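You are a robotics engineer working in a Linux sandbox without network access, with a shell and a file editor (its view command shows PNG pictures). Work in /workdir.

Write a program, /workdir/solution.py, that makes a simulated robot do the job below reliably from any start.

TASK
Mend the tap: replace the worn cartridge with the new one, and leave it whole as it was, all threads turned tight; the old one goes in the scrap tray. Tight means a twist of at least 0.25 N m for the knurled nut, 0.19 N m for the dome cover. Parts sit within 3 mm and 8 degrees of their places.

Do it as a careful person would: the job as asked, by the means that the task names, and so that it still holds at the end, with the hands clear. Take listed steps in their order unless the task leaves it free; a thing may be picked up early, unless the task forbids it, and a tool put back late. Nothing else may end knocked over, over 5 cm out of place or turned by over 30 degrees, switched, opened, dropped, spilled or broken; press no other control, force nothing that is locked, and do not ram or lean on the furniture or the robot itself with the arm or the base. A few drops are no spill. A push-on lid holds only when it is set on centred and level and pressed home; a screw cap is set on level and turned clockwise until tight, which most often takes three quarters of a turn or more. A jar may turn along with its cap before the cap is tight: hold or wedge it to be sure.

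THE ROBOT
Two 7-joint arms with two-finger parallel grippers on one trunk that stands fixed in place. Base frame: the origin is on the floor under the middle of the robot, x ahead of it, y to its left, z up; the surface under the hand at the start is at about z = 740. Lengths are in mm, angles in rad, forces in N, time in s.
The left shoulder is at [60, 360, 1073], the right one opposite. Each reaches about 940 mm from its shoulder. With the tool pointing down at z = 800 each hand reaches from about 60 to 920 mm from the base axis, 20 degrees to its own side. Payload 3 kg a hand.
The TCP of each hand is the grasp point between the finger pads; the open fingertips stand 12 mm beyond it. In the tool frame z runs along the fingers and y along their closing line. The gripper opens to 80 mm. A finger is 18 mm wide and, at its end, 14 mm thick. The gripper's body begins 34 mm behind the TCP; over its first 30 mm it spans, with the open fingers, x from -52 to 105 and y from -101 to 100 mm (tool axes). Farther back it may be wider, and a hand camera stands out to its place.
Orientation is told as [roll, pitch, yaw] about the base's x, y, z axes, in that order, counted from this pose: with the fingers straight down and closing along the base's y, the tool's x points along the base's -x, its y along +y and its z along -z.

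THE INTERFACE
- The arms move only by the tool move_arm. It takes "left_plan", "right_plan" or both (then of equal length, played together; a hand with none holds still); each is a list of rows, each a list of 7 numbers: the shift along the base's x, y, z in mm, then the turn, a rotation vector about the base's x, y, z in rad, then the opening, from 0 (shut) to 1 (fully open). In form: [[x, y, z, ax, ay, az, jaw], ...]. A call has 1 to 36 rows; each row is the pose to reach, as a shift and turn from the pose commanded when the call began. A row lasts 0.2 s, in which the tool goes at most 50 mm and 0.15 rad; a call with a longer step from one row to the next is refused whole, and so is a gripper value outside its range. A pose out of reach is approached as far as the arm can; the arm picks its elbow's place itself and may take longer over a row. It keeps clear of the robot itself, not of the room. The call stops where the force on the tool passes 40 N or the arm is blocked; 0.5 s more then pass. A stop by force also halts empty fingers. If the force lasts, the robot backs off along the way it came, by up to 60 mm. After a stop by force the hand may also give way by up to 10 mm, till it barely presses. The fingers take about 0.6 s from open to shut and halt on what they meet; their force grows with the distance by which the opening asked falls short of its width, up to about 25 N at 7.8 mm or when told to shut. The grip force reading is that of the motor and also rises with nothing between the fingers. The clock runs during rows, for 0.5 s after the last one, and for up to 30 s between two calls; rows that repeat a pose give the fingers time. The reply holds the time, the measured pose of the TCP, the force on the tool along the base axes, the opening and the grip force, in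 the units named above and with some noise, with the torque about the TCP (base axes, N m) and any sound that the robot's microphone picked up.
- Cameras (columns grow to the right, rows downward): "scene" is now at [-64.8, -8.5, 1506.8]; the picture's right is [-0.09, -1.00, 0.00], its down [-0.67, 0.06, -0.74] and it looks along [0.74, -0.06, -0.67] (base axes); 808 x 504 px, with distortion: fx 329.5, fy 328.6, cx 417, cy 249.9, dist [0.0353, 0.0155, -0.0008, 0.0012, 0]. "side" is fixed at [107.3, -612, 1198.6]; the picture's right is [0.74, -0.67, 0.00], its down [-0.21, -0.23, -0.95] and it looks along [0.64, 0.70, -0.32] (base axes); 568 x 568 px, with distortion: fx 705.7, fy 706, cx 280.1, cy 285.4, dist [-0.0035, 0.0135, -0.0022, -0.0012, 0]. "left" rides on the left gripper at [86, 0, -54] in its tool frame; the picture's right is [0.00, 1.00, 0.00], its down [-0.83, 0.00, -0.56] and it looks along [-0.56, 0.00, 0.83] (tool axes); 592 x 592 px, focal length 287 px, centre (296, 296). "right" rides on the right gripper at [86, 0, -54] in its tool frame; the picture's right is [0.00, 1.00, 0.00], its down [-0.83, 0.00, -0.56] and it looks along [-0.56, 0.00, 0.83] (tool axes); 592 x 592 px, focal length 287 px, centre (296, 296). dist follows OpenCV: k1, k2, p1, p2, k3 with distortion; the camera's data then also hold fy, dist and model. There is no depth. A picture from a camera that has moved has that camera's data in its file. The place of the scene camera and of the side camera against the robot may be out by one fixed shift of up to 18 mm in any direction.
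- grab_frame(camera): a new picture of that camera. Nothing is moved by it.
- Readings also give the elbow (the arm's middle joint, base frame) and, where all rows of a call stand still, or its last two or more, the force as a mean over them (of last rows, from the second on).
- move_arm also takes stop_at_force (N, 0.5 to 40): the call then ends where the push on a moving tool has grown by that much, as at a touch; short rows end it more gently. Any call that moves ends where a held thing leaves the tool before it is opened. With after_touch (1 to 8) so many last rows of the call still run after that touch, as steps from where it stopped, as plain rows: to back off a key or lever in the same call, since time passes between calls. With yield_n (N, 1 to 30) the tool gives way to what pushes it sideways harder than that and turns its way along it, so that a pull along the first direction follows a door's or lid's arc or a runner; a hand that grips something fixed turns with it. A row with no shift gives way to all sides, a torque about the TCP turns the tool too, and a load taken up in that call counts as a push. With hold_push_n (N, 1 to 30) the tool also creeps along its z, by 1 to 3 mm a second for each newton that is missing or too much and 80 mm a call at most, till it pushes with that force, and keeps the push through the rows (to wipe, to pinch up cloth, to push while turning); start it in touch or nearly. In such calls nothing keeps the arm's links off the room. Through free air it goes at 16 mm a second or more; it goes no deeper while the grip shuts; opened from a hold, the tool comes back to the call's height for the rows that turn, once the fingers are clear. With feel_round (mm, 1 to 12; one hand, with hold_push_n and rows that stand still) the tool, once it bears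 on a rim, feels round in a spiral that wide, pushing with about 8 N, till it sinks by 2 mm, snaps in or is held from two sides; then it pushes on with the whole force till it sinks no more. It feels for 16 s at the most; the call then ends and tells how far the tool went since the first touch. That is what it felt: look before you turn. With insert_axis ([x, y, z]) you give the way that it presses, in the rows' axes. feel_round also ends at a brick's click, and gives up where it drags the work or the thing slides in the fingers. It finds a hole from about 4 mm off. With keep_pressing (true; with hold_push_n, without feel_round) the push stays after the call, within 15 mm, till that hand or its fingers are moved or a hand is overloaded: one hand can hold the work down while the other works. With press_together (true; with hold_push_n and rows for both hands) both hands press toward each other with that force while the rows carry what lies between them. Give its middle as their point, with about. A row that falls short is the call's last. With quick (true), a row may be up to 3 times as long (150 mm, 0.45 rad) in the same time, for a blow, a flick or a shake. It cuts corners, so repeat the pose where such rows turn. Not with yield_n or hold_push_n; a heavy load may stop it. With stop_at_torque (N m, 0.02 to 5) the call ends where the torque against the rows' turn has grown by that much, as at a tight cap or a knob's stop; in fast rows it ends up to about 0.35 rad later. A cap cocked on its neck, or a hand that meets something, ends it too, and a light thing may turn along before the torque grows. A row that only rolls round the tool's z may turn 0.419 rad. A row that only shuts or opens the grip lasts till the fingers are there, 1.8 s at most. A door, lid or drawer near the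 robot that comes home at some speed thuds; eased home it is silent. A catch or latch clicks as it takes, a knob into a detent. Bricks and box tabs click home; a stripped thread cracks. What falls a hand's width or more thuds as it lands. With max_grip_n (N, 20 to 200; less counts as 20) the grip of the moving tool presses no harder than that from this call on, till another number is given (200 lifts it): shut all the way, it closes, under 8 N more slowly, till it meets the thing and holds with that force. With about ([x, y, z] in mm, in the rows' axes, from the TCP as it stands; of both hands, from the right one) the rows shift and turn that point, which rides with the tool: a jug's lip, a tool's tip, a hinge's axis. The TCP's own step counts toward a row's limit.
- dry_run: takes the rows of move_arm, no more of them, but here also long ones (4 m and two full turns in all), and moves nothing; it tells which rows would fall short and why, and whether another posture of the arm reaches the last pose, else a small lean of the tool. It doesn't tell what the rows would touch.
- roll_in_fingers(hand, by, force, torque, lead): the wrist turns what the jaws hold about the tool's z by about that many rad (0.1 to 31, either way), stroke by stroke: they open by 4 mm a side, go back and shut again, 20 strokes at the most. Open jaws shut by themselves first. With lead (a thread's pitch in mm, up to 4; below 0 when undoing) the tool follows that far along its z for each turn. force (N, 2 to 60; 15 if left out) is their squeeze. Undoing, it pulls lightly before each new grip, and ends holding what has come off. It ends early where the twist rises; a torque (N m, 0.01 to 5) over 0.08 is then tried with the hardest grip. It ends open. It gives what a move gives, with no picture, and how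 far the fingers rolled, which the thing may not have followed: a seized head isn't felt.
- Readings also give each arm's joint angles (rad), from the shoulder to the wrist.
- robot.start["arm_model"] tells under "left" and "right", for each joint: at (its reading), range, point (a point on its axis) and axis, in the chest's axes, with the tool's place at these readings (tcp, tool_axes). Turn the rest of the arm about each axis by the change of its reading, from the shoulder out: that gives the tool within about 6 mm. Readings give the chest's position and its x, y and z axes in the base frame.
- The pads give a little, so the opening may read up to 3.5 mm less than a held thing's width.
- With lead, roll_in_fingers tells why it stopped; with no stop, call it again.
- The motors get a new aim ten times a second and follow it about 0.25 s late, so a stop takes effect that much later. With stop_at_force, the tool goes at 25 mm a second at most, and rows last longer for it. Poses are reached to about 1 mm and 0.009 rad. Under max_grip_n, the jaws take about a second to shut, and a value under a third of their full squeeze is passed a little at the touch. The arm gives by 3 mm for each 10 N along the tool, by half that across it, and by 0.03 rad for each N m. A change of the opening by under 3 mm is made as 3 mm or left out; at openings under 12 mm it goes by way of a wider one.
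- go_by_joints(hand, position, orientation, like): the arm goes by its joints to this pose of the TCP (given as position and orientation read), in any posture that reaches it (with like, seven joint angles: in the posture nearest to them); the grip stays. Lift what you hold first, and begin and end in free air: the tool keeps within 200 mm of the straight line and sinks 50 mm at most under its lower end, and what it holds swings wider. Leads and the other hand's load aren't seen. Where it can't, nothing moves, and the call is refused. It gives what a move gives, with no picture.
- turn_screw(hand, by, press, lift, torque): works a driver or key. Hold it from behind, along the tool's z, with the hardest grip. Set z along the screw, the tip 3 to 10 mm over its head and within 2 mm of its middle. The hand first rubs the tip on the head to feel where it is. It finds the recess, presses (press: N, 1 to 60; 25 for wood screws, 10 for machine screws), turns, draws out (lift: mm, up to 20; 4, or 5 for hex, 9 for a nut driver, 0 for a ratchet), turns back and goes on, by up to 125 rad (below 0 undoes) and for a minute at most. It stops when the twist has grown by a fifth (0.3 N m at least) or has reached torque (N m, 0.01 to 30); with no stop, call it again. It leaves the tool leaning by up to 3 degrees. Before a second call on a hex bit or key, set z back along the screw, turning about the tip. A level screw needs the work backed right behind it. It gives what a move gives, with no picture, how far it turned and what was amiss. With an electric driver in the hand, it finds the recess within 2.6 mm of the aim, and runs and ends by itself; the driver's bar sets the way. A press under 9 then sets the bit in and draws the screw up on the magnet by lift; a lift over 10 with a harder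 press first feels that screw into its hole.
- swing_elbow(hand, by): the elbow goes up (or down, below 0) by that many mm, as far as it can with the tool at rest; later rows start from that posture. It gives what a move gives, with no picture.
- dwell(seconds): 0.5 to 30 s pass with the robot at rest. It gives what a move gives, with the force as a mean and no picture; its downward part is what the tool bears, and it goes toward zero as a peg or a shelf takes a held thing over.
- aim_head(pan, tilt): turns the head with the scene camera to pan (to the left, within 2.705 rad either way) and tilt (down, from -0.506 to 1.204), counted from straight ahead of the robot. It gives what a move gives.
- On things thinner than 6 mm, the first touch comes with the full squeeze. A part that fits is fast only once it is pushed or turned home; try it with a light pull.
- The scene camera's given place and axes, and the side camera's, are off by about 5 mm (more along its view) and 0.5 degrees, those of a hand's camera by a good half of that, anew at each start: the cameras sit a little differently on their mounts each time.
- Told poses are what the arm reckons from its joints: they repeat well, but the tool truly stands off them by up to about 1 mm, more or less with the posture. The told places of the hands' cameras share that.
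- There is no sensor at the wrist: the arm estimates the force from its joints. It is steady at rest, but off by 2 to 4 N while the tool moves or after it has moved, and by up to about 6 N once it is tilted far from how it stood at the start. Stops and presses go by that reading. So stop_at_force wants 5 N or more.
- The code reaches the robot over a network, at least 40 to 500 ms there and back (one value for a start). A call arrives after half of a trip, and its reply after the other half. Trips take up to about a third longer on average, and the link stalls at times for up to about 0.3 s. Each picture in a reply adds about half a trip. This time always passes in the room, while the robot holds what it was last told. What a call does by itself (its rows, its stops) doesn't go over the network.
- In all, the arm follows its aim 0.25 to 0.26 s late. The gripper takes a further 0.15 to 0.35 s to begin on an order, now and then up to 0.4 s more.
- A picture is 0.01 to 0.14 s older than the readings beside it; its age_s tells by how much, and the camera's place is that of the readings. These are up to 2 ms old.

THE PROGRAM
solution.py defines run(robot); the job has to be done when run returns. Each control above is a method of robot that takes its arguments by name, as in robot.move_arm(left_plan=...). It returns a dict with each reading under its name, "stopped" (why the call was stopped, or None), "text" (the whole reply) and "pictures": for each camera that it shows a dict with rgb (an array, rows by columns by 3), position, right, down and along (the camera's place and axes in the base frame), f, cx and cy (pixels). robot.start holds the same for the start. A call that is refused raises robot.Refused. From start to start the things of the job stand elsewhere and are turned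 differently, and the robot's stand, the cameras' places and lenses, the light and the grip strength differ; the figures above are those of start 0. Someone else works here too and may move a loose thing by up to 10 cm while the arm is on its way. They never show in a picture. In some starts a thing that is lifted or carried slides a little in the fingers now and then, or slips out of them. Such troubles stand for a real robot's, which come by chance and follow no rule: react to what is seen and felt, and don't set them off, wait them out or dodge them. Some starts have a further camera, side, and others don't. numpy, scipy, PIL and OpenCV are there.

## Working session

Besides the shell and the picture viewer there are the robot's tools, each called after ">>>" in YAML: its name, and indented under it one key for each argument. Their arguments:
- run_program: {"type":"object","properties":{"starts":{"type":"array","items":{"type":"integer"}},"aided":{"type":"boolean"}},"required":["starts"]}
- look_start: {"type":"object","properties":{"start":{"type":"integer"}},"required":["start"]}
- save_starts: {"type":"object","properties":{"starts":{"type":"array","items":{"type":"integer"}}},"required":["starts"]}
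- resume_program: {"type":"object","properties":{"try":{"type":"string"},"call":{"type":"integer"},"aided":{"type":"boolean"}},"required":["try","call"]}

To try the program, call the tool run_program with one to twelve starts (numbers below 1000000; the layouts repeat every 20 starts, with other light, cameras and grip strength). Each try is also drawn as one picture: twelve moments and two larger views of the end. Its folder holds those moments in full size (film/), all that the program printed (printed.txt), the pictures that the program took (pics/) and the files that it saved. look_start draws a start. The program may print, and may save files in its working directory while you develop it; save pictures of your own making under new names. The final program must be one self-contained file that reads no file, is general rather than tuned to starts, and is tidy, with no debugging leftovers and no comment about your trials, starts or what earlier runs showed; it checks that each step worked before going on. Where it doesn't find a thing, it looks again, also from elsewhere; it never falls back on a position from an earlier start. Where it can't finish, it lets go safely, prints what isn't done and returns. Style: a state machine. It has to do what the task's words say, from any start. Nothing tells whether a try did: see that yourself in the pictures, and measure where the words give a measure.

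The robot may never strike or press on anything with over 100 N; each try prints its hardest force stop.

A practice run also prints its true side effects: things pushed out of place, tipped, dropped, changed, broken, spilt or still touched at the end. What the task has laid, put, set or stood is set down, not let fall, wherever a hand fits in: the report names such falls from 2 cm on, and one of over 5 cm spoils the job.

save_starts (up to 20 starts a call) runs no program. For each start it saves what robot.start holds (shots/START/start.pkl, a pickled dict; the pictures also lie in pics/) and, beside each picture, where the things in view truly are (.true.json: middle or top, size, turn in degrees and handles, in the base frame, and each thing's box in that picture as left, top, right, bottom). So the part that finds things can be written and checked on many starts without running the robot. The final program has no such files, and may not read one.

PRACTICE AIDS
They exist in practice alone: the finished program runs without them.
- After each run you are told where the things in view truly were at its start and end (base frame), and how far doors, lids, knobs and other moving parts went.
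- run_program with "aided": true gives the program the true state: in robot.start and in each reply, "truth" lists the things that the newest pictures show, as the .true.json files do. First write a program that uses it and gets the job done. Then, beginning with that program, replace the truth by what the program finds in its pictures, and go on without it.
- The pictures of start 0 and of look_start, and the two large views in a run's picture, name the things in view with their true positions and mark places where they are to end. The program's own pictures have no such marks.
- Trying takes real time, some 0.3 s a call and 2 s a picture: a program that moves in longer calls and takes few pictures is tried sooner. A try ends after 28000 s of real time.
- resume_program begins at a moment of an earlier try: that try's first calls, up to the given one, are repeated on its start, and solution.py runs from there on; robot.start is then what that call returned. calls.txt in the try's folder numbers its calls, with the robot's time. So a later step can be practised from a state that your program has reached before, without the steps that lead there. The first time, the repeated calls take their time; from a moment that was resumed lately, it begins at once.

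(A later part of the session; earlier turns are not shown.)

```bash
cd /workdir && cat src/p4_job.py
```

```text
# ------------------------------------------------------------------- the job

class State(Enum):
    FIND_TAP = auto()
    MEASURE = auto()
    FIND_KIT = auto()
    CHOOSE = auto()
    TAKE_OFF = auto()
    PUT_DOWN = auto()
    PICK_UP = auto()
    SEAT = auto()
    FASTEN = auto()
    RECOVER = auto()
    INSPECT = auto()
    GIVE_UP = auto()
    END = auto()


MENDED = [NEW, NUT, DOME, LEVER]
TRAVEL_HEIGHT = 200.0       # of the TCP above the board: the fingers clear the lever
STROKE = 2.4                # one turn of the wrist on a thread
TWIST_MARGIN = 1.4          # a measured twist has to be so many times what is asked for
TROUBLES_ALLOWED = 12


class Job:
    def __init__(self, robot):
        self.robot = robot
        self.arms = [Arm(robot, 'left'), Arm(robot, 'right')]
        self.board = TABLE_HEIGHT + BOARD_THICKNESS
        self.tap = self.tray = None
        self.stack = [WORN, NUT, DOME, LEVER]       # what is on the tap, from the bottom up
        self.loose = {}                             # where the other parts stand
        self.fastened = set()
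        self.scrapped = False
        self.part = None                            # the part being worked on
        self.held = None                            # its pose in the hand, while it is held
        self.spot = None                            # where it is to be put down; None for the tray
        self.troubles = []

    def run(self, state=State.FIND_TAP):
        while state is not State.END:
            try:
                state = getattr(self, state.name.lower())()
            except (Trouble, self.robot.Refused) as trouble:
                print(f'{state.name}: {trouble}')
                self.troubles.append(trouble)
                if isinstance(trouble, Slip) and self.held:
                    self.loose[self.part] = Pose(at_height(self.foot, self.board), np.eye(3))
                    self.held = None
                if state is State.GIVE_UP:
                    state = State.END
                elif len(self.troubles) > TROUBLES_ALLOWED:
                    state = State.GIVE_UP
                else:
                    state = State.RECOVER
        self.report()

    def report(self):
        missing = [f'the {part.name} is not fast in its place' for part in MENDED if part not in self.fastened]
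        if not self.scrapped:
            missing.append('the worn cartridge is not in the scrap tray')
        print('Not done: ' + '; '.join(missing) + '.' if missing else 'The tap is mended.')

    # ---- moving about

    @property
    def travel_height(self):
        hanging = -self.held.position[2] if self.held else 0.0
        return self.board + max(TRAVEL_HEIGHT, hanging + 165)

    def rise(self):
        arm = self.arm
        if arm.aim.position[2] < self.travel_height:
            arm.go(at_height(arm.aim.position, self.travel_height), step=25)

    def travel(self, point, yaw, opening=None):
        """Up, across and down to a pose at or above the travel height."""
        self.rise()
        self.arm.go(at_height(point, max(point[2], self.travel_height)), yaw, lean=0.0, opening=opening)
        if self.held:
            self.check_grip()

    def rest_place(self, arm):
        return np.array([400.0, arm.shoulder[1] * 1.35, self.board + 340])

    def use(self, arm):
        """Make this the working arm; the other one goes out of its way."""
        for other in self.arms:
            if other is not arm and apart(other.aim.position, self.rest_place(other)) > 10:
                self.arm = other
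                self.travel(self.rest_place(other), 0.0)
        self.arm = arm

    def nearest_arm(self, point):
        return min(self.arms, key=lambda arm: arm.stretch(point))

    def obstacles(self, without=None):
        """Posts (x, y, radius, top) that cover everything a hand could run into."""
        def posts(pose, points, radius, height):
            points = pose.outward(np.asarray(points, float)[:, :3])
            return np.c_[points[:, :2], np.full(len(points), radius), np.full(len(points), pose.position[2] + height)]

        top = max([COLLAR_HEIGHT] + [part.seat + part.height for part in self.stack if part is not without])
        found = [posts(self.tap, [(0, 0, 0)], 28, top),
                 posts(self.tap, line((0, 0, 0), (SPOUT_LENGTH, 0, 0), 25), 13, SPOUT_HEIGHT),
                 posts(self.tap, lattice(np.linspace(-48, 78, 14), span(93, 9.3)), 8, BLOCK_HEIGHT)]
        for behind, height in ((110, 50), (125, 110), (145, 170), (165, 220), (182, 270)):
            found.append(posts(self.tap, line((-behind, -600, 0), (-behind, 600, 0), 120), 0, height))
        if self.tray and without is not TRAY:
            found.append(posts(self.tray, TRAY.edges, 4, TRAY_HEIGHT))
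        for part, pose in self.loose.items():
            if part is not without:
                found.append(posts(pose, [(0, 0, 0)], part.radius, part.height))
                if part is LEVER:
                    found.append(posts(pose, line((0, 0, 0), (HANDLE_LENGTH, 0, 0), 12), 10, part.height))
        return np.vstack(found)

    def best_yaw(self, point, opening, yaws=None, without=None):
        """The hand's yaw that reaches this point with most room, or None."""
        arm, obstacles = self.arm, self.obstacles(without)
        yaws = span(np.pi, 0.2) if yaws is None else yaws
        options = []
        for rank, yaw in enumerate(yaws):
            yaw = arm.wrist_yaw(yaw, point)
            room = clearance(obstacles, point, yaw, opening)
            if room > 4:
                options.append((4 * abs(yaw - 0.5 * arm.easy_yaw(point)) - min(room, 25), yaw))
        return next((yaw for _, yaw in sorted(options) if arm.can_reach(point, yaw, self.travel_height)), None)

    # ---- looking

    def look_down(self, point, ahead=CAMERA_BEHIND, higher=0.0, yaw=None):
        """A view of a point from above, with the TCP `ahead` of it (86 puts the camera right over it)."""
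        arm, obstacles = self.arm, self.obstacles()
        height = self.travel_height + higher
        wanted = arm.yaw if yaw is None else yaw
        options = []
        for turn in span(np.pi, 0.3):
            option = arm.wrist_yaw(wanted + turn, point)
            place = at_height(point, height) + ahead * heading(option)
            beyond = max(0.0, arm.stretch(place) - EASY_REACH + 10)
            place = place + beyond * at_height(arm.shoulder - place, 0) / arm.stretch(place)
            if clearance(obstacles, place, option, FULL_OPENING) > 8:
                options.append((abs(option - wanted) + beyond / 10, option, place))
        for _, option, place in sorted(options, key=lambda entry: entry[0]):
            if arm.can_reach(place, option, height):
                self.travel(place, option)
                return arm.look()
        raise Trouble('no place to look from is in reach')

    def look_at_tap(self, yaw=None):
        """Bring the tap's pose up to date, and return the view."""
        for _ in range(3):
            view = self.look_down(self.tap.position, 70, yaw=yaw)
            pose = track_tap(view, self.stack, self.tap)
            if pose:
                self.tap = Pose(at_height(pose.position, self.board), pose.axes)
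                return view
            found = find_tap(self.look_down(self.tap.position, 0, 100), self.stack, self.tap.position, 150)
            if found and found[0][0] > 0.4:
                self.tap = Pose(at_height(found[1].position, self.board), found[1].axes)
        raise Trouble('the tap does not look as it should')

    def search_points(self, last):
        """Where to look for a thing: its last place, then all over the board."""
        points = list(self.tap.outward(lattice((70,), (-330, -110, 110, 330))))
        if last is None:
            return sorted(points, key=lambda point: abs(point[1]))
        return [last.position] + sorted(points, key=lambda point: apart(point, last.position))

    def locate(self, part):
        """Find a loose part, and measure it from straight above."""
        last = self.loose.get(part)
        pose = last and self.measure_loose(part, last.position)
        for point in [] if pose else self.search_points(last):
            self.reach_for(point)
            pose = find_standing(self.look_down(point, 0, 40), part, point, 200)
            pose = pose and self.measure_loose(part, pose.position)
            if pose:
                break
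        if not pose:
            raise Trouble(f'the {part.name} is not to be found')
        self.loose[part] = pose
        return pose

    def reach_for(self, point):
        """Change to the other arm if this point is too far for the working one to look at."""
        if not self.held and self.arm.stretch(point) > EASY_REACH + 60:
            self.use(self.nearest_arm(point))

    def measure_loose(self, part, point):
        for _ in range(3):
            self.reach_for(point)
            view = self.look_down(point)
            pose = find_standing(view, part, point, 120)
            if pose is None or apart(pose.position, view.camera.position) < 14:
                return pose
            point = pose.position
        return None

    def locate_tray(self):
        for point in self.search_points(self.tray):
            for _ in range(2):
                self.reach_for(point)
                pose = find_tray(self.look_down(point, 20, 30), at_height(point, self.board), 250)
                if pose is None:
                    break
                self.tray, seen_at = pose, point
                point = pose.position
                if apart(point, seen_at) < 120:
                    return
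        raise Trouble('the scrap tray is not to be found')

    def free_spot(self, part, arms):
        """A clear place on the board that these arms reach, seen to be bare."""
        obstacles = self.obstacles(part)
        room = HANDLE_LENGTH + 10 if part is LEVER else part.radius + 40
        points = self.tap.outward(lattice(np.arange(0, 170, 20), span(340, 20)))
        points = [point for point in points
                  if (np.hypot(*(obstacles[:, :2] - point[:2]).T) - obstacles[:, 2]).min() > room
                  and abs(self.tap.inward(point)[1]) > 160
                  and all(arm.stretch(point) < EASY_REACH - 20 for arm in arms)]
        busy = self.tray.position if self.tray else self.tap.position
        points.sort(key=lambda point: apart(point, self.tap.position) - 0.3 * apart(point, busy)
                    + 0.5 * max(arm.stretch(point) for arm in arms))
        view = None
        for point in points:
            patch = point + np.vstack([ring(radius, 0, 24)[:, :3] for radius in (8, 20, 32, 44)])
            if view is None or not view.shows(view.project(patch), 5).all() or apart(point, view.camera.position) > 170:
                view = self.look_down(point, 20, 20)
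            if view.made_of('beige', patch).mean() > 0.97:
                return point
        raise Trouble('there is no free place on the board')

    # ---- states: getting to know the place

    def find_tap(self):
        for view in self.first_views():
            centre = np.array([600.0, 0.0, self.board])
            view.tint -= view.usual_tint(centre + lattice(span(200, 10), span(450, 10)))
            guess = find_tap(view, self.stack, centre, 380)
            if guess is None or guess[0][0] < 0.3:
                continue
            self.use(self.nearest_arm(guess[1].position))
            self.travel(at_height(guess[1].position, self.board + 310), 0.0, FULL_OPENING)
            found = find_tap(self.white_balanced(guess[1].position), self.stack, guess[1].position, 150)
            if found and found[0][0] > 0.45:
                self.tap = found[1]
                return State.MEASURE
        raise Trouble('the tap is not to be found')

    def first_views(self):
        """Views to search for the tap in: from where the cameras are, then from over the table."""
        for arm in self.arms:
            yield arm.look()
        yield View(self.robot.grab_frame(camera='scene')['pictures']['scene'], False)
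        for point in lattice((620, 480), (150, -150, 400, -400), (self.board + 380,)):
            self.use(self.nearest_arm(point))
            self.travel(point, 0.0, FULL_OPENING)
            yield self.arm.look()

    def white_balanced(self, near):
        """A view in which the board beside this point sets the camera's idea of colours."""
        view = self.arm.look()
        tint = view.usual_tint(near + lattice(np.arange(-200, 60, 10), span(330, 10)))
        self.arm.board_tint = self.arm.board_tint + tint
        view.tint -= tint
        return view

    def calibrate_camera(self, height_spread):
        """Find how the working arm's camera sits, by looking at the tap from all round."""
        arm, views = self.arm, []
        middle = arm.easy_yaw(self.tap.position)
        self.look_down(self.tap.position, 0, 110, yaw=middle)
        views.append(self.white_balanced(self.tap.position))
        found = find_tap(views[0], self.stack, self.tap.position, 120)
        if not found or found[0][0] < 0.4:
            raise Trouble('the tap does not look as it should')
        for turn in (1.8, 0.6, -0.6, -1.8):
            self.travel(at_height(found[1].position, self.board + 230) + 40 * heading(middle + turn)
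                        - max(0.0, arm.stretch(self.tap.position) - 720) * heading(middle - arm.wrist_middle),
                        middle + turn)
            views.append(arm.look())
        self.fit_camera(views, found[1], height_spread)
        return views

    def fit_camera(self, views, pose, height_spread):
        shape = tap_shape(self.stack)
        self.arm.mount, self.tap = calibrate(views, shape, Pose(at_height(pose.position, self.board), pose.axes)
                                             if height_spread < 1 else pose, height_spread)
        if np.median([match(view, shape, self.tap)[0] for view in views]) < 0.5:
            raise Trouble('the views of the tap do not agree')
        self.arm.calibrated = True

    def measure(self):
        """Calibrate the camera on the tap, and feel how high the board is."""
        arm = self.arm
        views = self.calibrate_camera(10)
        self.board = self.tap.position[2]
        spot = self.free_spot(NUT, [arm]) + FINGERTIP * UP
        yaw = self.best_yaw(spot, 0)
        if yaw is None:
            raise Trouble('there is no room to feel for the board')
        self.travel(spot, yaw, 0)
        arm.go(spot + 14 * UP)
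        for _ in range(3):
            if arm.move(spot - 12 * UP, step=1.5, stop_at_force=6) and self.is_blocked():
                break
        else:
            raise Trouble('the board is not where it seemed to be')
        self.board = arm.pose.position[2] - FINGERTIP
        arm.shift(30, opening=FULL_OPENING)
        self.fit_camera(views, self.tap, 0.3)
        return State.FIND_KIT

    def is_blocked(self):
< truncated lines 320-358 >
...f its middle toward this arm."""
        toward = at_height(arm.shoulder - self.tray.position, 0)
        return self.tray.position + 20 * toward / np.linalg.norm(toward)

    def plan_carry(self, start):
        """Choose the arm and the place for the part that is at this point."""
        if self.part is WORN:
            direct = self.choose_arm(start, self.tray_point(self.nearest_arm(start)))
            self.spot = None if direct else self.free_spot(WORN, self.arms)
        else:
            self.use(self.nearest_arm(start))
            self.spot = self.free_spot(self.part, [self.arm])

    # ---- holding

    def grip(self, **options):
        """Shut the fingers on the part."""
        self.arm.set_fingers(0, **options)
        if abs(self.arm.opening - self.part.width + 0.5) > 3.5:
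            self.let_go()
            raise Trouble(f'the fingers did not close on the {self.part.name}')

    def let_go(self):
        self.arm.set_fingers(self.part.width + 12)
        self.held = None

    def check_grip(self):
        if self.arm.opening < min(self.part.width - 12, 30) and (self.part.width > 30 or self.arm.opening < 5):
            raise Slip(f'the {self.part.name} is no longer in the fingers')

    def look_at_held(self):
        """Measure how the part sits in the fingers; True if it sits well enough to be fitted."""
        self.check_grip()
        pose = find_held(self.arm.look(), self.part, self.arm.pose, self.held)
        if pose is None:
            return False
        self.held = pose
        x, _, z = pose.outward(self.part.grip * UP)
        return pose.tilt < 0.06 and abs(x) < 5 and -5 < z < 2.5

    def take_hold(self, pose):
        self.held = pose.seen_from(self.arm.pose)
        self.loose.pop(self.part, None)

    def seat_pose(self, part):
        return self.tap.times(Pose(part.seat * UP, np.eye(3)))

    def come_round(self, point, yaw):
        """Bring the open fingers down round the part, with the TCP to this point."""
        arm, part = self.arm, self.part
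        self.travel(point, yaw, part.width + 16)
        over = part.height - part.grip + FINGERTIP + 6
        if part in self.stack:
            over = max(over, self.board + 150 + FINGERTIP - point[2] if part.key else over)
        arm.go(point + over * UP)
        self.lower_to(point)

    def lower_to(self, point):
        for _ in range(3):
            if not self.arm.move(point, step=4, stop_at_force=10):
                return
            if self.is_blocked():
                break
        raise Trouble(f'something is in the way of the fingers at the {self.part.name}')

    # ---- states: taking the tap apart

    def take_off(self):
        part = self.part
        self.plan_carry(self.tap.position)
        arm = self.arm
        if part is LEVER:
            yaw = arm.wrist_yaw(self.tap.yaw, self.tap.position)
        else:
            yaw = arm.easy_yaw(self.tap.position) - (STROKE / 2 if part.turns else arm.wrist_middle)
        self.look_at_tap(yaw)
        self.come_round(self.tap.position + (part.seat + part.grip) * UP, yaw)
        if part is LEVER:
            self.pull_off()
        elif part.turns:
            self.unscrew()
        else:
            self.grip()
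        self.held = Pose(-part.grip * UP, turned(self.tap.yaw - arm.yaw))
        self.stack.pop()
        self.fastened.discard(part)
        clear = self.board + max([COLLAR_HEIGHT] + [below.seat + below.height for below in self.stack])
        if arm.move(at_height(arm.aim.position, clear + part.grip + 6), step=5, stop_at_force=12):
            arm.move(at_height(arm.aim.position, clear + part.grip + 6), step=5, stop_at_force=18)
        self.look_at_held()
        return State.PUT_DOWN

    def pull_off(self):
        """Pull the lever straight up, harder step by step, till it lets go of the stem."""
        arm = self.arm
        self.grip(max_grip_n=200)
        height, force = arm.pose.position[2], arm.push
        for _ in range(8):
            arm.shift(2.5, step=1.5)
            if arm.heard('pop') or (arm.pose.position[2] > height + 5 and arm.push > force - 5):
                return
            if arm.pose.position[2] > height + 5:
                break
        arm.move(at_height(arm.aim.position, height), step=1.5)
        self.let_go()
        raise Trouble('the lever does not come off')

    def unscrew(self):
        """Turn the part left stroke by stroke, pulling lightly, till it comes off its thread."""
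        arm, part = self.arm, self.part
        start, first_yaw, undone = arm.aim.position, arm.yaw, 0.0
        while undone < 2 * np.pi * (part.turns + 2):
            self.grip(max_grip_n=200)
            height = arm.pose.position[2]
            if undone:
                arm.shift(3.0)
            stopped = arm.shift(PITCH * STROKE / (2 * np.pi), yaw=first_yaw + STROKE, turn=0.4 if undone else 0.2,
                                **({'stop_at_torque': 0.5} if undone else {}))
            undone += max(arm.yaw - first_yaw, 0.5)
            if (stopped or arm.pose.position[2] > height + 2.0) and not arm.shift(6, step=2, stop_at_force=8):
                if arm.pose.position[2] > height + 6:
                    return
            regrip = start + PITCH * min(undone / (2 * np.pi), part.turns) * UP
            arm.move(regrip)
            self.let_go()
            arm.move(yaw=first_yaw, turn=0.4)
        raise Trouble(f'the {part.name} does not come off its thread')

    def put_down(self):
        arm, part = self.arm, self.part
        if self.spot is None:
            self.locate_tray()
            foot = self.tray_point(arm) + 4 * UP
        else:
            foot = self.spot
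        yaw = self.best_yaw(foot - self.held.position[2] * UP, part.width + 12,
                            without=TRAY if self.spot is None else part)
        if yaw is None:
            raise Trouble(f'there is no room to put the {part.name} down')
        self.travel(foot, yaw)
        arm.go(foot + (40 - self.held.position[2]) * UP, step=25)
        self.look_at_held()
        touch = foot - hand_axes(yaw) @ self.held.position
        arm.go(touch + 7 * UP, step=12)
        for _ in range(3):
            if not arm.move(touch - 8 * UP, step=1.2, stop_at_force=6) or self.is_blocked():
                break
        self.check_grip()
        if arm.pose.position[2] > touch[2] + 8:
            raise Trouble(f'something is in the way under the {part.name}')
        self.loose[part] = Pose(foot, turned(arm.pose.times(self.held).yaw))
        self.let_go()
        self.rise()
        self.scrapped = self.scrapped or self.spot is None
        return State.CHOOSE

    # ---- states: putting it together

    def pick_up(self):
        part = self.part
        pose = self.locate(part)
        if part is WORN:
            self.plan_carry(pose.position)
            direct = False
        else:
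            direct = self.choose_arm(pose.position, self.tap.position)
            self.spot = None if direct else self.free_spot(part, self.arms)
        arm = self.arm
        if apart(arm.aim.position, pose.position) > 100:
            pose = self.locate(part)
        point, opening = pose.position + part.grip * UP, part.width + 20
        yaw = self.best_yaw(point, opening, self.grip_yaws(pose) if direct else None, part)
        if yaw is None:
            raise Trouble(f'there is no room for the hand at the {part.name}')
        self.travel(point, yaw, opening)
        arm.go(point + (part.height - part.grip + FINGERTIP + 8) * UP)
        pose = recheck(arm.look(), whole(part), pose)
        if pose is None:
            self.rise()
            return State.PICK_UP
        point = at_height(pose.position, point[2])
        arm.go(at_height(point, arm.aim.position[2]))
        self.lower_to(point)
        self.grip(max_grip_n=200)
        self.take_hold(pose)
        arm.shift(12, step=6)
        if self.look_at_held() and direct:
            return State.SEAT
        if direct:
            self.spot = pose.position
        return State.PUT_DOWN

    def grip_yaws(self, pose):
        """The hand's yaws on a standing part from which the wrist can turn it the right way for the tap."""
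        if self.part is LEVER:
            yaws = pose.yaw + np.array([0.0, 0.3, -0.3, 0.6, -0.6])
        else:
            yaws = span(np.pi, 0.2)
        easy = self.arm.easy_yaw(self.tap.position)
        return [yaw for yaw in yaws if not self.part.key
                or abs(wrapped(yaw + self.tap.yaw - pose.yaw - easy)) < self.arm.wrist_play - 0.1]

    def fitting_yaw(self):
        arm = self.arm
        if self.part.key:
            return arm.wrist_yaw(self.tap.yaw - self.held.yaw, self.tap.position)
        return arm.easy_yaw(self.tap.position) + STROKE / 2

    def seat(self):
        """Lower the held part into its place on the tap."""
        arm, part = self.arm, self.part
        entry = self.board + (NEW.seat + NEW.height if self.stack else COLLAR_HEIGHT)
        home = self.board + part.seat + PITCH * part.turns + (1 if part is LEVER else 0)
        for _ in range(3):
            self.look_at_tap(self.fitting_yaw())
            self.travel(self.tap.position, self.fitting_yaw())
            arm.go(at_height(self.tap.position, entry + 8 - self.held.position[2]), step=15)
            if not self.look_at_held():
                break
            self.centre_over_tap(entry + 2.5)
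            if self.sink(home):
                self.stack.append(part)
                return State.FASTEN
            arm.move(at_height(arm.aim.position, entry + 8 - self.held.position[2]), step=5)
        self.spot = self.free_spot(part, [arm])
        return State.PUT_DOWN

    @property
    def foot(self):
        """The middle of the held part's foot."""
        return self.arm.pose.outward(self.held.position)

    def centre_over_tap(self, height):
        arm = self.arm
        yaw = self.fitting_yaw()
        arm.move(at_height(self.tap.position, height) - hand_axes(yaw) @ self.held.position, yaw, step=3)
        for _ in range(3):
            miss = at_height(self.tap.position - self.foot, 0)
            if np.linalg.norm(miss) < 0.4:
                break
            arm.move(arm.aim.position + 0.5 * miss)

    def sink(self, home):
        """Lower the part till its foot is at this height, feeling for the way where it catches."""
        arm = self.arm
        for attempt in range(4):
            arm.shift(home - 2.5 - self.foot[2], step=1.5, stop_at_force=8)
            self.check_grip()
            if self.foot[2] < home + 1.8:
                return True
            if attempt < 3 and self.is_blocked():
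                arm.feel_in(3)
        return False

    def fasten(self):
        part = self.part
        if part.turns:
            self.screw_on()
        elif part is LEVER:
            self.press_home()
        else:
            self.let_go()
        self.rise()
        if not self.sits_home(part):
            print(f'The {part.name} is not home; it comes off again.')
            return State.TAKE_OFF
        self.fastened.add(part)
        return State.CHOOSE

    def sits_home(self, part):
        """Whether the part is seen at the height and the yaw of its place."""
        view = self.look_at_tap()
        wanted = self.seat_pose(part)
        seen = refine(view, whole(part), wanted, [0.3, 0.3, 3, 0, 0, 0.1 * bool(part.key)])
        edges, _ = match(view, whole(part), seen)
        return (edges > 0.35 and abs(seen.position[2] - wanted.position[2]) < 2.0
                and abs(wrapped(seen.yaw - wanted.yaw)) < 0.1)

    def released_twist(self):
        """Let go, and tell the twist that the fingers had on the part."""
        holding = self.arm.twist
        self.let_go()
        return holding - self.arm.twist

    def screw_on(self):
        """Run the part down its thread, then turn it tight."""
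        arm, part = self.arm, self.part
        first_yaw = arm.easy_yaw(self.tap.position) + STROKE / 2
        lowest = self.tap.position + (part.seat + part.grip) * UP
        if not self.held:
            self.look_at_tap(first_yaw)
            self.come_round(lowest + 2 * UP, first_yaw)
            self.grip()
        left, snug = arm.pose.position[2] - lowest[2], False
        for _ in range(3 * part.turns + 10):
            if snug:
                twist = self.tighten()
                if twist > TWIST_MARGIN * part.tight:
                    print(f'The {part.name} is tight at {twist:.2f} N m.')
                    return
                snug = twist > 0.12
            else:
                snug = self.run_down()
                left -= PITCH * (first_yaw - arm.yaw) / (2 * np.pi)
            arm.move(lowest + max(left, 0.5) * UP, arm.yaw if snug else first_yaw, turn=0.4)
            self.grip(max_grip_n=200 if snug else 20)
        self.let_go()
        raise Trouble(f'the {part.name} does not get tight')

    def run_down(self):
        """One stroke to the right with a light grip; True if the thread seems to be at its end."""
        arm = self.arm
        arm.shift(-1.5, max_grip_n=20)
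        stopped = arm.shift(-PITCH * STROKE / (2 * np.pi), yaw=arm.yaw - STROKE, turn=0.3, stop_at_torque=0.35)
        return self.released_twist() > 0.15 or bool(stopped)

    def tighten(self):
        """Turn on by small steps, pressing down so that the tap stays put.  Returns the twist."""
        arm = self.arm
        arm.shift(-2.0)
        idle = arm.twist
        for _ in range(4):
            arm.move(yaw=arm.yaw - 0.02)
            if arm.twist - idle > 2 * self.part.tight:
                break
        return self.released_twist()

    def press_home(self):
        """Press the lever on to the stem with the shut fingertips till it snaps."""
        arm = self.arm
        snapped = bool(self.held) and arm.heard('snap')
        if self.held:
            self.let_go()
        if snapped:
            return
        top = self.tap.position + (LEVER.seat + 28 + FINGERTIP) * UP
        self.travel(top, arm.yaw, 0)
        arm.go(top + 3 * UP, step=10)
        for _ in range(14):
            stopped = arm.shift(-2, step=1, rest=1)
            snapped = arm.heard('snap', 'click')
            if snapped or stopped:
                break
        arm.move(top + 20 * UP, step=8)
        if not snapped:
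            raise Trouble('the lever did not snap on')

    # ---- states: ending

    def inspect(self):
        self.use(self.arm)
        self.travel(self.rest_place(self.arm), 0.0, FULL_OPENING)
        return State.END

    def recover(self):
        arm = self.arm
        arm.adopt_pose()
        self.rise()
        if not any(arm.calibrated for arm in self.arms):
            return State.FIND_TAP
        if self.held:
            self.spot = self.free_spot(self.part, [arm])
            return State.PUT_DOWN
        return State.CHOOSE if self.tray else State.FIND_KIT

    def give_up(self):
        self.rise()
        return State.END


def run(robot):
    Job(robot).run()
```

```bash
cd /workdir && sed -n 315,362p src/p4_job.py; cat build.py dev/hooks.py dev/lib.py dev/x1.py
```

```text
        arm.shift(30, opening=FULL_OPENING)
        self.fit_camera(views, self.tap, 0.3)
        return State.FIND_KIT

    def is_blocked(self):
        """After a stop by force: whether the hand really stands on something."""
        arm = self.arm
        height = arm.pose.position[2]
        arm.shift(-2.5, step=1.5)
        blocked = arm.pose.position[2] > height - 1.0
        arm.shift(2.5 if blocked else 0.0)
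        return blocked

    def find_kit(self):
        self.locate(NEW)
        self.locate_tray()
        return State.CHOOSE

    def choose(self):
        """Decide which part is next."""
        if not self.scrapped:
            self.part = self.stack[-1] if self.stack else WORN
            return State.TAKE_OFF if self.stack else State.PICK_UP
        if self.stack and self.stack[-1] not in self.fastened:
            self.part = self.stack[-1]
            return State.FASTEN
        if len(self.stack) < len(MENDED):
            self.part = MENDED[len(self.stack)]
            return State.PICK_UP
        return State.INSPECT

    def choose_arm(self, start, goal):
        """Take the arm that reaches both points; failing that, one that can bring the part nearer."""
        def effort(arm):
            return max(arm.stretch(start), arm.stretch(goal)) - 30 * arm.calibrated

        able = [arm for arm in self.arms if max(arm.stretch(start), arm.stretch(goal)) < EASY_REACH]
        self.use(min(able, key=effort) if able else self.nearest_arm(start))
        if not self.arm.calibrated and self.arm.stretch(self.tap.position) < EASY_REACH + 60:
            self.calibrate_camera(0.3)
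        return bool(able)

    def tray_point(self, arm):
        """A place in the tray, off its middle toward this arm."""
        toward = at_height(arm.shoulder - self.tray.position, 0)
        return self.tray.position + 20 * toward / np.linalg.norm(toward)

    def plan_carry(self, start):
import sys,glob,pickle,base64
# build.py [dev] [resume runs/X call] [exp file]
a=sys.argv[1:]
s='\n'.join(open(f).read().rstrip('\n')+'\n' for f in sorted(glob.glob('/workdir/src/p[0-9]*.py')))
if a:
    s+=open('/workdir/dev/hooks.py').read()
    if 'resume' in a:
        i=a.index('resume'); d=pickle.load(open('%s/s%03d.pkl'%(a[i+1],int(a[i+2])),'rb')); d['call']=int(a[i+2]); d['model']=pickle.load(open('/workdir/shots/0/start.pkl','rb'))['arm_model']
        s+='import base64\nRESUME=pickle.loads(base64.b64decode(%r))\n'%base64.b64encode(pickle.dumps(d))
    if 'exp' in a: s+=open(a[a.index('exp')+1]).read()
compile(s,'solution.py','exec'); open('/workdir/solution.py','w').write(s); print(len(s.split('\n')),'lines')


# ===================== dev hooks (not part of the final program) =====================
import pickle, time, traceback, builtins
_LOG=open('log.txt','w'); _J=[None]; _CALLS=[0]; _T={}; _NOW=[0]; _NP=[0]
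def log(*a): builtins.print('%4d %6.1f'%(_CALLS[0],_NOW[0]),*a,file=_LOG,flush=True)
def print(*a): log('PRINT',*a); builtins.print('[%d %.0fs]'%(_CALLS[0],_NOW[0]),*a)
np.set_printoptions(precision=1,suppress=True,linewidth=200)
_TN={'lever':'mixer lever','tap':'old mixer tap','tray':'scrap tray'}
def _tp(name):
    t=_T.get(_TN.get(name,name))
    if not t: return None
    c=np.array(t['centre'],float); a=np.radians(t['yaw']-90)
    c=c-heading(a)*{'lever':39.3,'new cartridge':1.5,'worn cartridge':1.5,'tap':64}.get(name,0); c[2]=t['foot_top_z'][0]; return c,a,t['tilt'],t['_t']
def _err(name,p):
    t=_tp(name)
    if p is None: return 'None (truth %s)'%(t and (t[0],t[2]),)
    s='%s yaw %.1f tilt %.1f'%(p.position,np.degrees(p.yaw),np.degrees(p.tilt))
    return s if t is None else s+' ERR %s %.1f truetilt %s%s'%(p.position-t[0],np.degrees(wrapped(p.yaw-t[1])),t[2],' stale' if t[3]<_NOW[0]-.01 else '')
class _Spy:
    def __init__(s,r): s.r=r; s.start=r.start; s.Refused=r.Refused
    def __getattr__(s,n):
        f=getattr(s.r,n)
        def g(**k):
            _CALLS[0]+=1; r=f(**k); _NOW[0]=r.get('time_s',_NOW[0])
            if n=='grab_frame':
                for t in r.get('truth') or []:
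                    o=_T.get(t['name']); j=_J[0]
                    if o and 'centre' in t and np.linalg.norm(np.subtract(o['centre'],t['centre']))>6 and not (j.part and t['name'].endswith(j.part.name)) and 'shorts' not in t['name']: log('TRUTH MOVED',t['name'],o['centre'],o.get('yaw'),'->',t['centre'],t.get('yaw'),t.get('tilt'))
                    _T[t['name']]=dict(t,_t=_NOW[0])
                j=_J[0]; cam=k['camera']; a=[a for a in j.arms if a.side==cam]
                pickle.dump({'truth':r.get('truth'),'cam':cam,'mount':a[0].mount if a else None,'tint':a[0].board_tint if a else None,'hand':(a[0].pose.position,a[0].pose.axes) if a else None,'part':j.part and j.part.name,'stack':[p.name for p in j.stack],'held':j.held and (j.held.position,j.held.axes),'tap':j.tap and (j.tap.position,j.tap.axes)},open('m%03d.pkl'%_CALLS[0],'wb'))
                log('   picture',cam)
            elif n=='dry_run':
                if 'every row is in reach' not in r['text']: log('   dry',r['text'][:230].replace('\n',' '))
            else:
                h=k.get('hand') or ('left' if 'left_plan' in k else 'right'); rows=k.get(h+'_plan')
                extra=[l[:110] for l in r['text'].split('\n') if not l.startswith(('left_','right_','time_s','chest','head pan','stops so','left joints','right joints'))]
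                log('  ',n[:4],h[0],len(rows or []),np.array(rows[-1][:3]) if rows else '','%.2f'%rows[-1][5] if rows else '',{a:b for a,b in k.items() if 'plan' not in a} or '','->',r[h+'_position'],r[h+'_orientation'],'F',r[h+'_force'],'Mz',r[h+'_moment'][2],'op',r[h+'_opening'],r[h+'_grasp_force'],extra or '')
            return r
        return g
def _wrap(cls,name,after=None,before=None):
    f=getattr(cls,name)
    def g(s,*a,**k):
        if before: before(s,*a)
        r=f(s,*a,**k)
        if after: after(s,r,*a)
        return r
    setattr(cls,name,g)
def _snap(s,n):
    log('STATE',n,s.part and s.part.name,s.arm.side)
    d={k:v for k,v in vars(s).items() if k not in('robot','arms','arm','troubles')}
    def enc(v):
        if isinstance(v,Part): return ('P',v.name)
        if isinstance(v,Pose): return ('O',v.position,v.axes)
        if isinstance(v,(list,set)): return ('L' if isinstance(v,list) else 'S',[enc(x) for x in v])
        if isinstance(v,dict): return ('D',[(enc(a),enc(b)) for a,b in v.items()])
        return ('V',v)
    pickle.dump({'state':n,'job':enc(d),'arm':s.arms.index(s.arm),'arms':[enc({k:v for k,v in vars(a).items() if k not in('robot','reply')}) for a in s.arms],'replies':[{k:v for k,v in a.reply.items() if k!='pictures'} for a in s.arms]},open('s%03d.pkl'%_CALLS[0],'wb'))
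for _s in State:
    if _s is not State.END: _wrap(Job,_s.name.lower(),before=lambda s,n=_s.name:_snap(s,n))
_wrap(Job,'look_at_tap',lambda s,r,*a:log('TAP',_err('tap',s.tap),np.round(match(r,tap_shape(s.stack),s.tap),2).tolist()))
_wrap(Job,'fit_camera',lambda s,r,*a:log('CAL',s.arm.side,s.arm.mount[:3],s.arm.mount[3:]*1000,'board %.1f'%s.board,_err('tap',s.tap),[round(match(v,tap_shape(s.stack),s.tap)[0],2) for v in a[0]]))
_wrap(Job,'locate',lambda s,r,p:log('LOCATE',p.name,_err(p.name,r)))
_wrap(Job,'locate_tray',lambda s,r:log('TRAY',_err('tray',s.tray)))
_wrap(Job,'free_spot',lambda s,r,*a:log('SPOT',r))
_wrap(Job,'look_at_held',lambda s,r:log('HELD',s.part.name,r,s.held.outward(s.part.grip*UP),'tilt %.1f'%np.degrees(s.held.tilt),'|',_err(s.part.name,s.arm.pose.times(s.held))))
_wrap(Job,'released_twist',lambda s,r:log('TWIST %.2f'%r))
_wrap(Job,'sink',lambda s,r,h:log('SINK',r,'foot',s.foot-at_height(s.tap.position,h)))
def run(robot):
    t0=time.process_time(); spy=_Spy(robot); first=State.FIND_TAP
    if RESUME:
        spy.start=dict(robot.start,**{k:v for k,v in RESUME['replies'][RESUME['arm']].items() if k not in robot.start}); spy.start.setdefault('arm_model',RESUME['model'])
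    job=_J[0]=Job(spy)
    if RESUME:
        def dec(v):
            t=v[0]
            if t=='P': return {p.name:p for p in (LEVER,DOME,NUT,WORN,NEW)}[v[1]]
            if t=='O': return Pose(v[1],v[2])
            if t in 'LS': return (list if t=='L' else set)(dec(x) for x in v[1])
            if t=='D': return {dec(a):dec(b) for a,b in v[1]}
            return v[1]
        vars(job).update(dec(RESUME['job'])); job.arm=job.arms[RESUME['arm']]; first=State[RESUME['state']]; _CALLS[0]=RESUME['call']
        for a,d,r in zip(job.arms,RESUME['arms'],RESUME['replies']): vars(a).update(dec(d)); a.reply=r
    try:
        if EXPERIMENT: first=EXPERIMENT(job,first)
        if first: job.run(first)
    except Exception: print(traceback.format_exc()[-900:])
    log('END cpu %.0f'%(time.process_time()-t0))
RESUME=None; EXPERIMENT=None
import glob,pickle,time,json,sys
for _f in sorted(glob.glob('/workdir/src/p[0-9]*.py')): exec(compile(open(_f).read(),_f,'exec'),globals())
np.set_printoptions(precision=2,suppress=True,linewidth=170)
PARTS={'lever':LEVER,'dome':DOME,'nut':NUT,'worn':WORN,'new':NEW}
TN={'lever':'mixer lever','dome':'dome cover','nut':'knurled nut','worn':'worn cartridge','new':'new cartridge','tray':'scrap tray','tap':'old mixer tap'}
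def tpose(truth,k):
    t={t['name']:t for t in truth}[TN[k]]; c=np.array(t['centre'],float); a=np.radians(t['yaw']-90)
    c=c-heading(a)*{'lever':39.3,'new':1.5,'worn':1.5,'tap':64}.get(k,0); c[2]=t['foot_top_z'][0]; return Pose(c,turned(a))
def load(f,mount=np.zeros(6),tint=np.zeros(2)):
    d=pickle.load(open(f[:-4]+'.pkl','rb')); v=View(dict(d['pic'],rgb=cv2.imread(f[:-4]+'.png')[:,:,::-1].copy()),True,mount,tint); v.d=d; v.name=f; v.truth=d['truth']
    v.hand=Pose(np.array(d['pos']),Rotation.from_euler('xyz',d['ori']).as_matrix()); return v
def draw(v,shape,pose,h=150,sc=1.5,txt=''):
    im=cv2.resize(v.rgb,None,fx=sc,fy=sc,interpolation=cv2.INTER_CUBIC)
    E=shape.seen_from(pose.inward(v.camera.position)).edges; U=v.project(pose.outward(E[:,:3]))
    for u in U:
        if np.abs(u).max()<2000: cv2.circle(im,tuple(((u+.5)*sc-.5).round().astype(int)),1,(0,255,0),-1)
    c=np.clip((np.median(U,0)*sc).astype(int),0,int(500*sc)); im=cv2.copyMakeBorder(im,h,h,h,h,0)[c[1]:c[1]+2*h,c[0]:c[0]+2*h].copy()
    cv2.putText(im,txt,(3,12),0,0.4,(255,255,0),1); return im
def sheet(ims,cols,f='/workdir/v/m1.png'):
    ims=list(ims)
    while len(ims)%cols: ims.append(ims[0]*0)
    cv2.imwrite(f,np.vstack([np.hstack(ims[i:i+cols]) for i in range(0,len(ims),cols)])[:,:,::-1])
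def diff(p,t): return np.r_[p.position-t.position,np.degrees(wrapped(p.yaw-t.yaw))]
import os
BYNAME={p.name:p for p in (LEVER,DOME,NUT,WORN,NEW)}
def shot(run,call):
    """view of the picture taken at this call of a dev run"""
    run=run if '/' in run else '/workdir/runs/'+run
    m=pickle.load(open('%s/m%03d.pkl'%(run,call),'rb'))
    calls=sorted(int(os.path.basename(f)[1:-4]) for f in glob.glob(run+'/m[0-9]*.pkl'))
    files=sorted(f for f in glob.glob(run+'/pics/*.png') if not os.path.basename(f).startswith('000_'))
    files.sort(key=lambda f:int(os.path.basename(f).split('_')[0])); f=[files[calls.index(call)+len(files)-len(calls)]]
    pic=json.load(open(f[0][:-4]+'.json')); pic['rgb']=cv2.imread(f[0])[:,:,::-1].copy()
    v=View(pic,m['cam']!='scene',m['mount'] if m['mount'] is not None else np.zeros(6),m['tint'] if m['tint'] is not None else np.zeros(2))
    v.m=m; v.truth=m['truth']; v.file=f[0]; v.stack=[BYNAME[n] for n in m['stack']]; v.tap=m['tap'] and Pose(*m['tap']); v.hand=m['hand'] and Pose(*m['hand']); v.held=m['held'] and Pose(*m['held']); v.part=BYNAME.get(m['part'])
    return v
def calls_of(run): return sorted(int(os.path.basename(f)[1:-4]) for f in glob.glob('/workdir/runs/'+run+'/m[0-9]*.pkl'))
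def _exp(job,first):
    L,R=job.arms; job.arm=L; b=job.board
    P=np.array([560.,520,b])
    job.travel(at_height(P,b+200),-np.pi,0)
    for yaw,lean,spin,h in ((-np.pi,.8,0,40),(-np.pi,1.05,0,55),(-np.pi,1.3,0,70),(0,-.5,0,50),(0,-.8,0,80),(0,-1.1,0,110),(0,-.6,-np.pi/2,60)):
        try:
            L.go(at_height(P,b+200),yaw,lean=0,spin=0); L.go(lean=lean,spin=spin); L.go(at_height(P,b+h))
            for _ in range(3):
                if L.move(at_height(P,b+5),step=1.2,stop_at_force=6) and job.is_blocked(): break
            print('lean',lean,'spin',spin,'h',round(L.pose.position[2]-b,1),L.reading('moment'),L.reading('force'))
            job.robot.grab_frame(camera='scene')
            L.go(at_height(P,b+200))
        except Trouble as e: print(e)
    L.go(at_height(P,b+200),0,lean=0,spin=0)
    # hold down
    yaw=L.wrist_yaw(job.tap.yaw+.7,job.tap.position); job.part=LEVER
    job.look_at_tap(yaw)
    corner=job.tap.outward([70,85,BLOCK_HEIGHT+FINGERTIP])
    job.come_round(job.tap.position+(LEVER.seat+LEVER.grip)*UP,yaw); L.go(lean=-.35)
    job.arm=R; ry=R.wrist_yaw(job.tap.yaw-np.pi/2,corner)
    print(corner,ry,job.robot.dry_run(right_plan=R.rows(R.way(corner+np.array([0,-150,100]),np.array([ry,0,0]),400,1)[0]+[Pose(corner+np.array([0,0,60]),hand_axes(ry)),Pose(corner,hand_axes(ry))]))['text'][:300])
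    R.go(corner+np.array([0,-150,100]),ry,opening=0); R.go(corner+np.array([0,-150,30])); R.go(corner+np.array([0,0,30])); R.go(corner+4*UP)
    R.move(corner-8*UP,step=1.2)
    job.robot.grab_frame(camera='scene'); job.robot.grab_frame(camera='right')
    job.arm=L; job.pull_off(); job.robot.grab_frame(camera='scene')
    R.move(corner+30*UP)
EXPERIMENT=_exp
```

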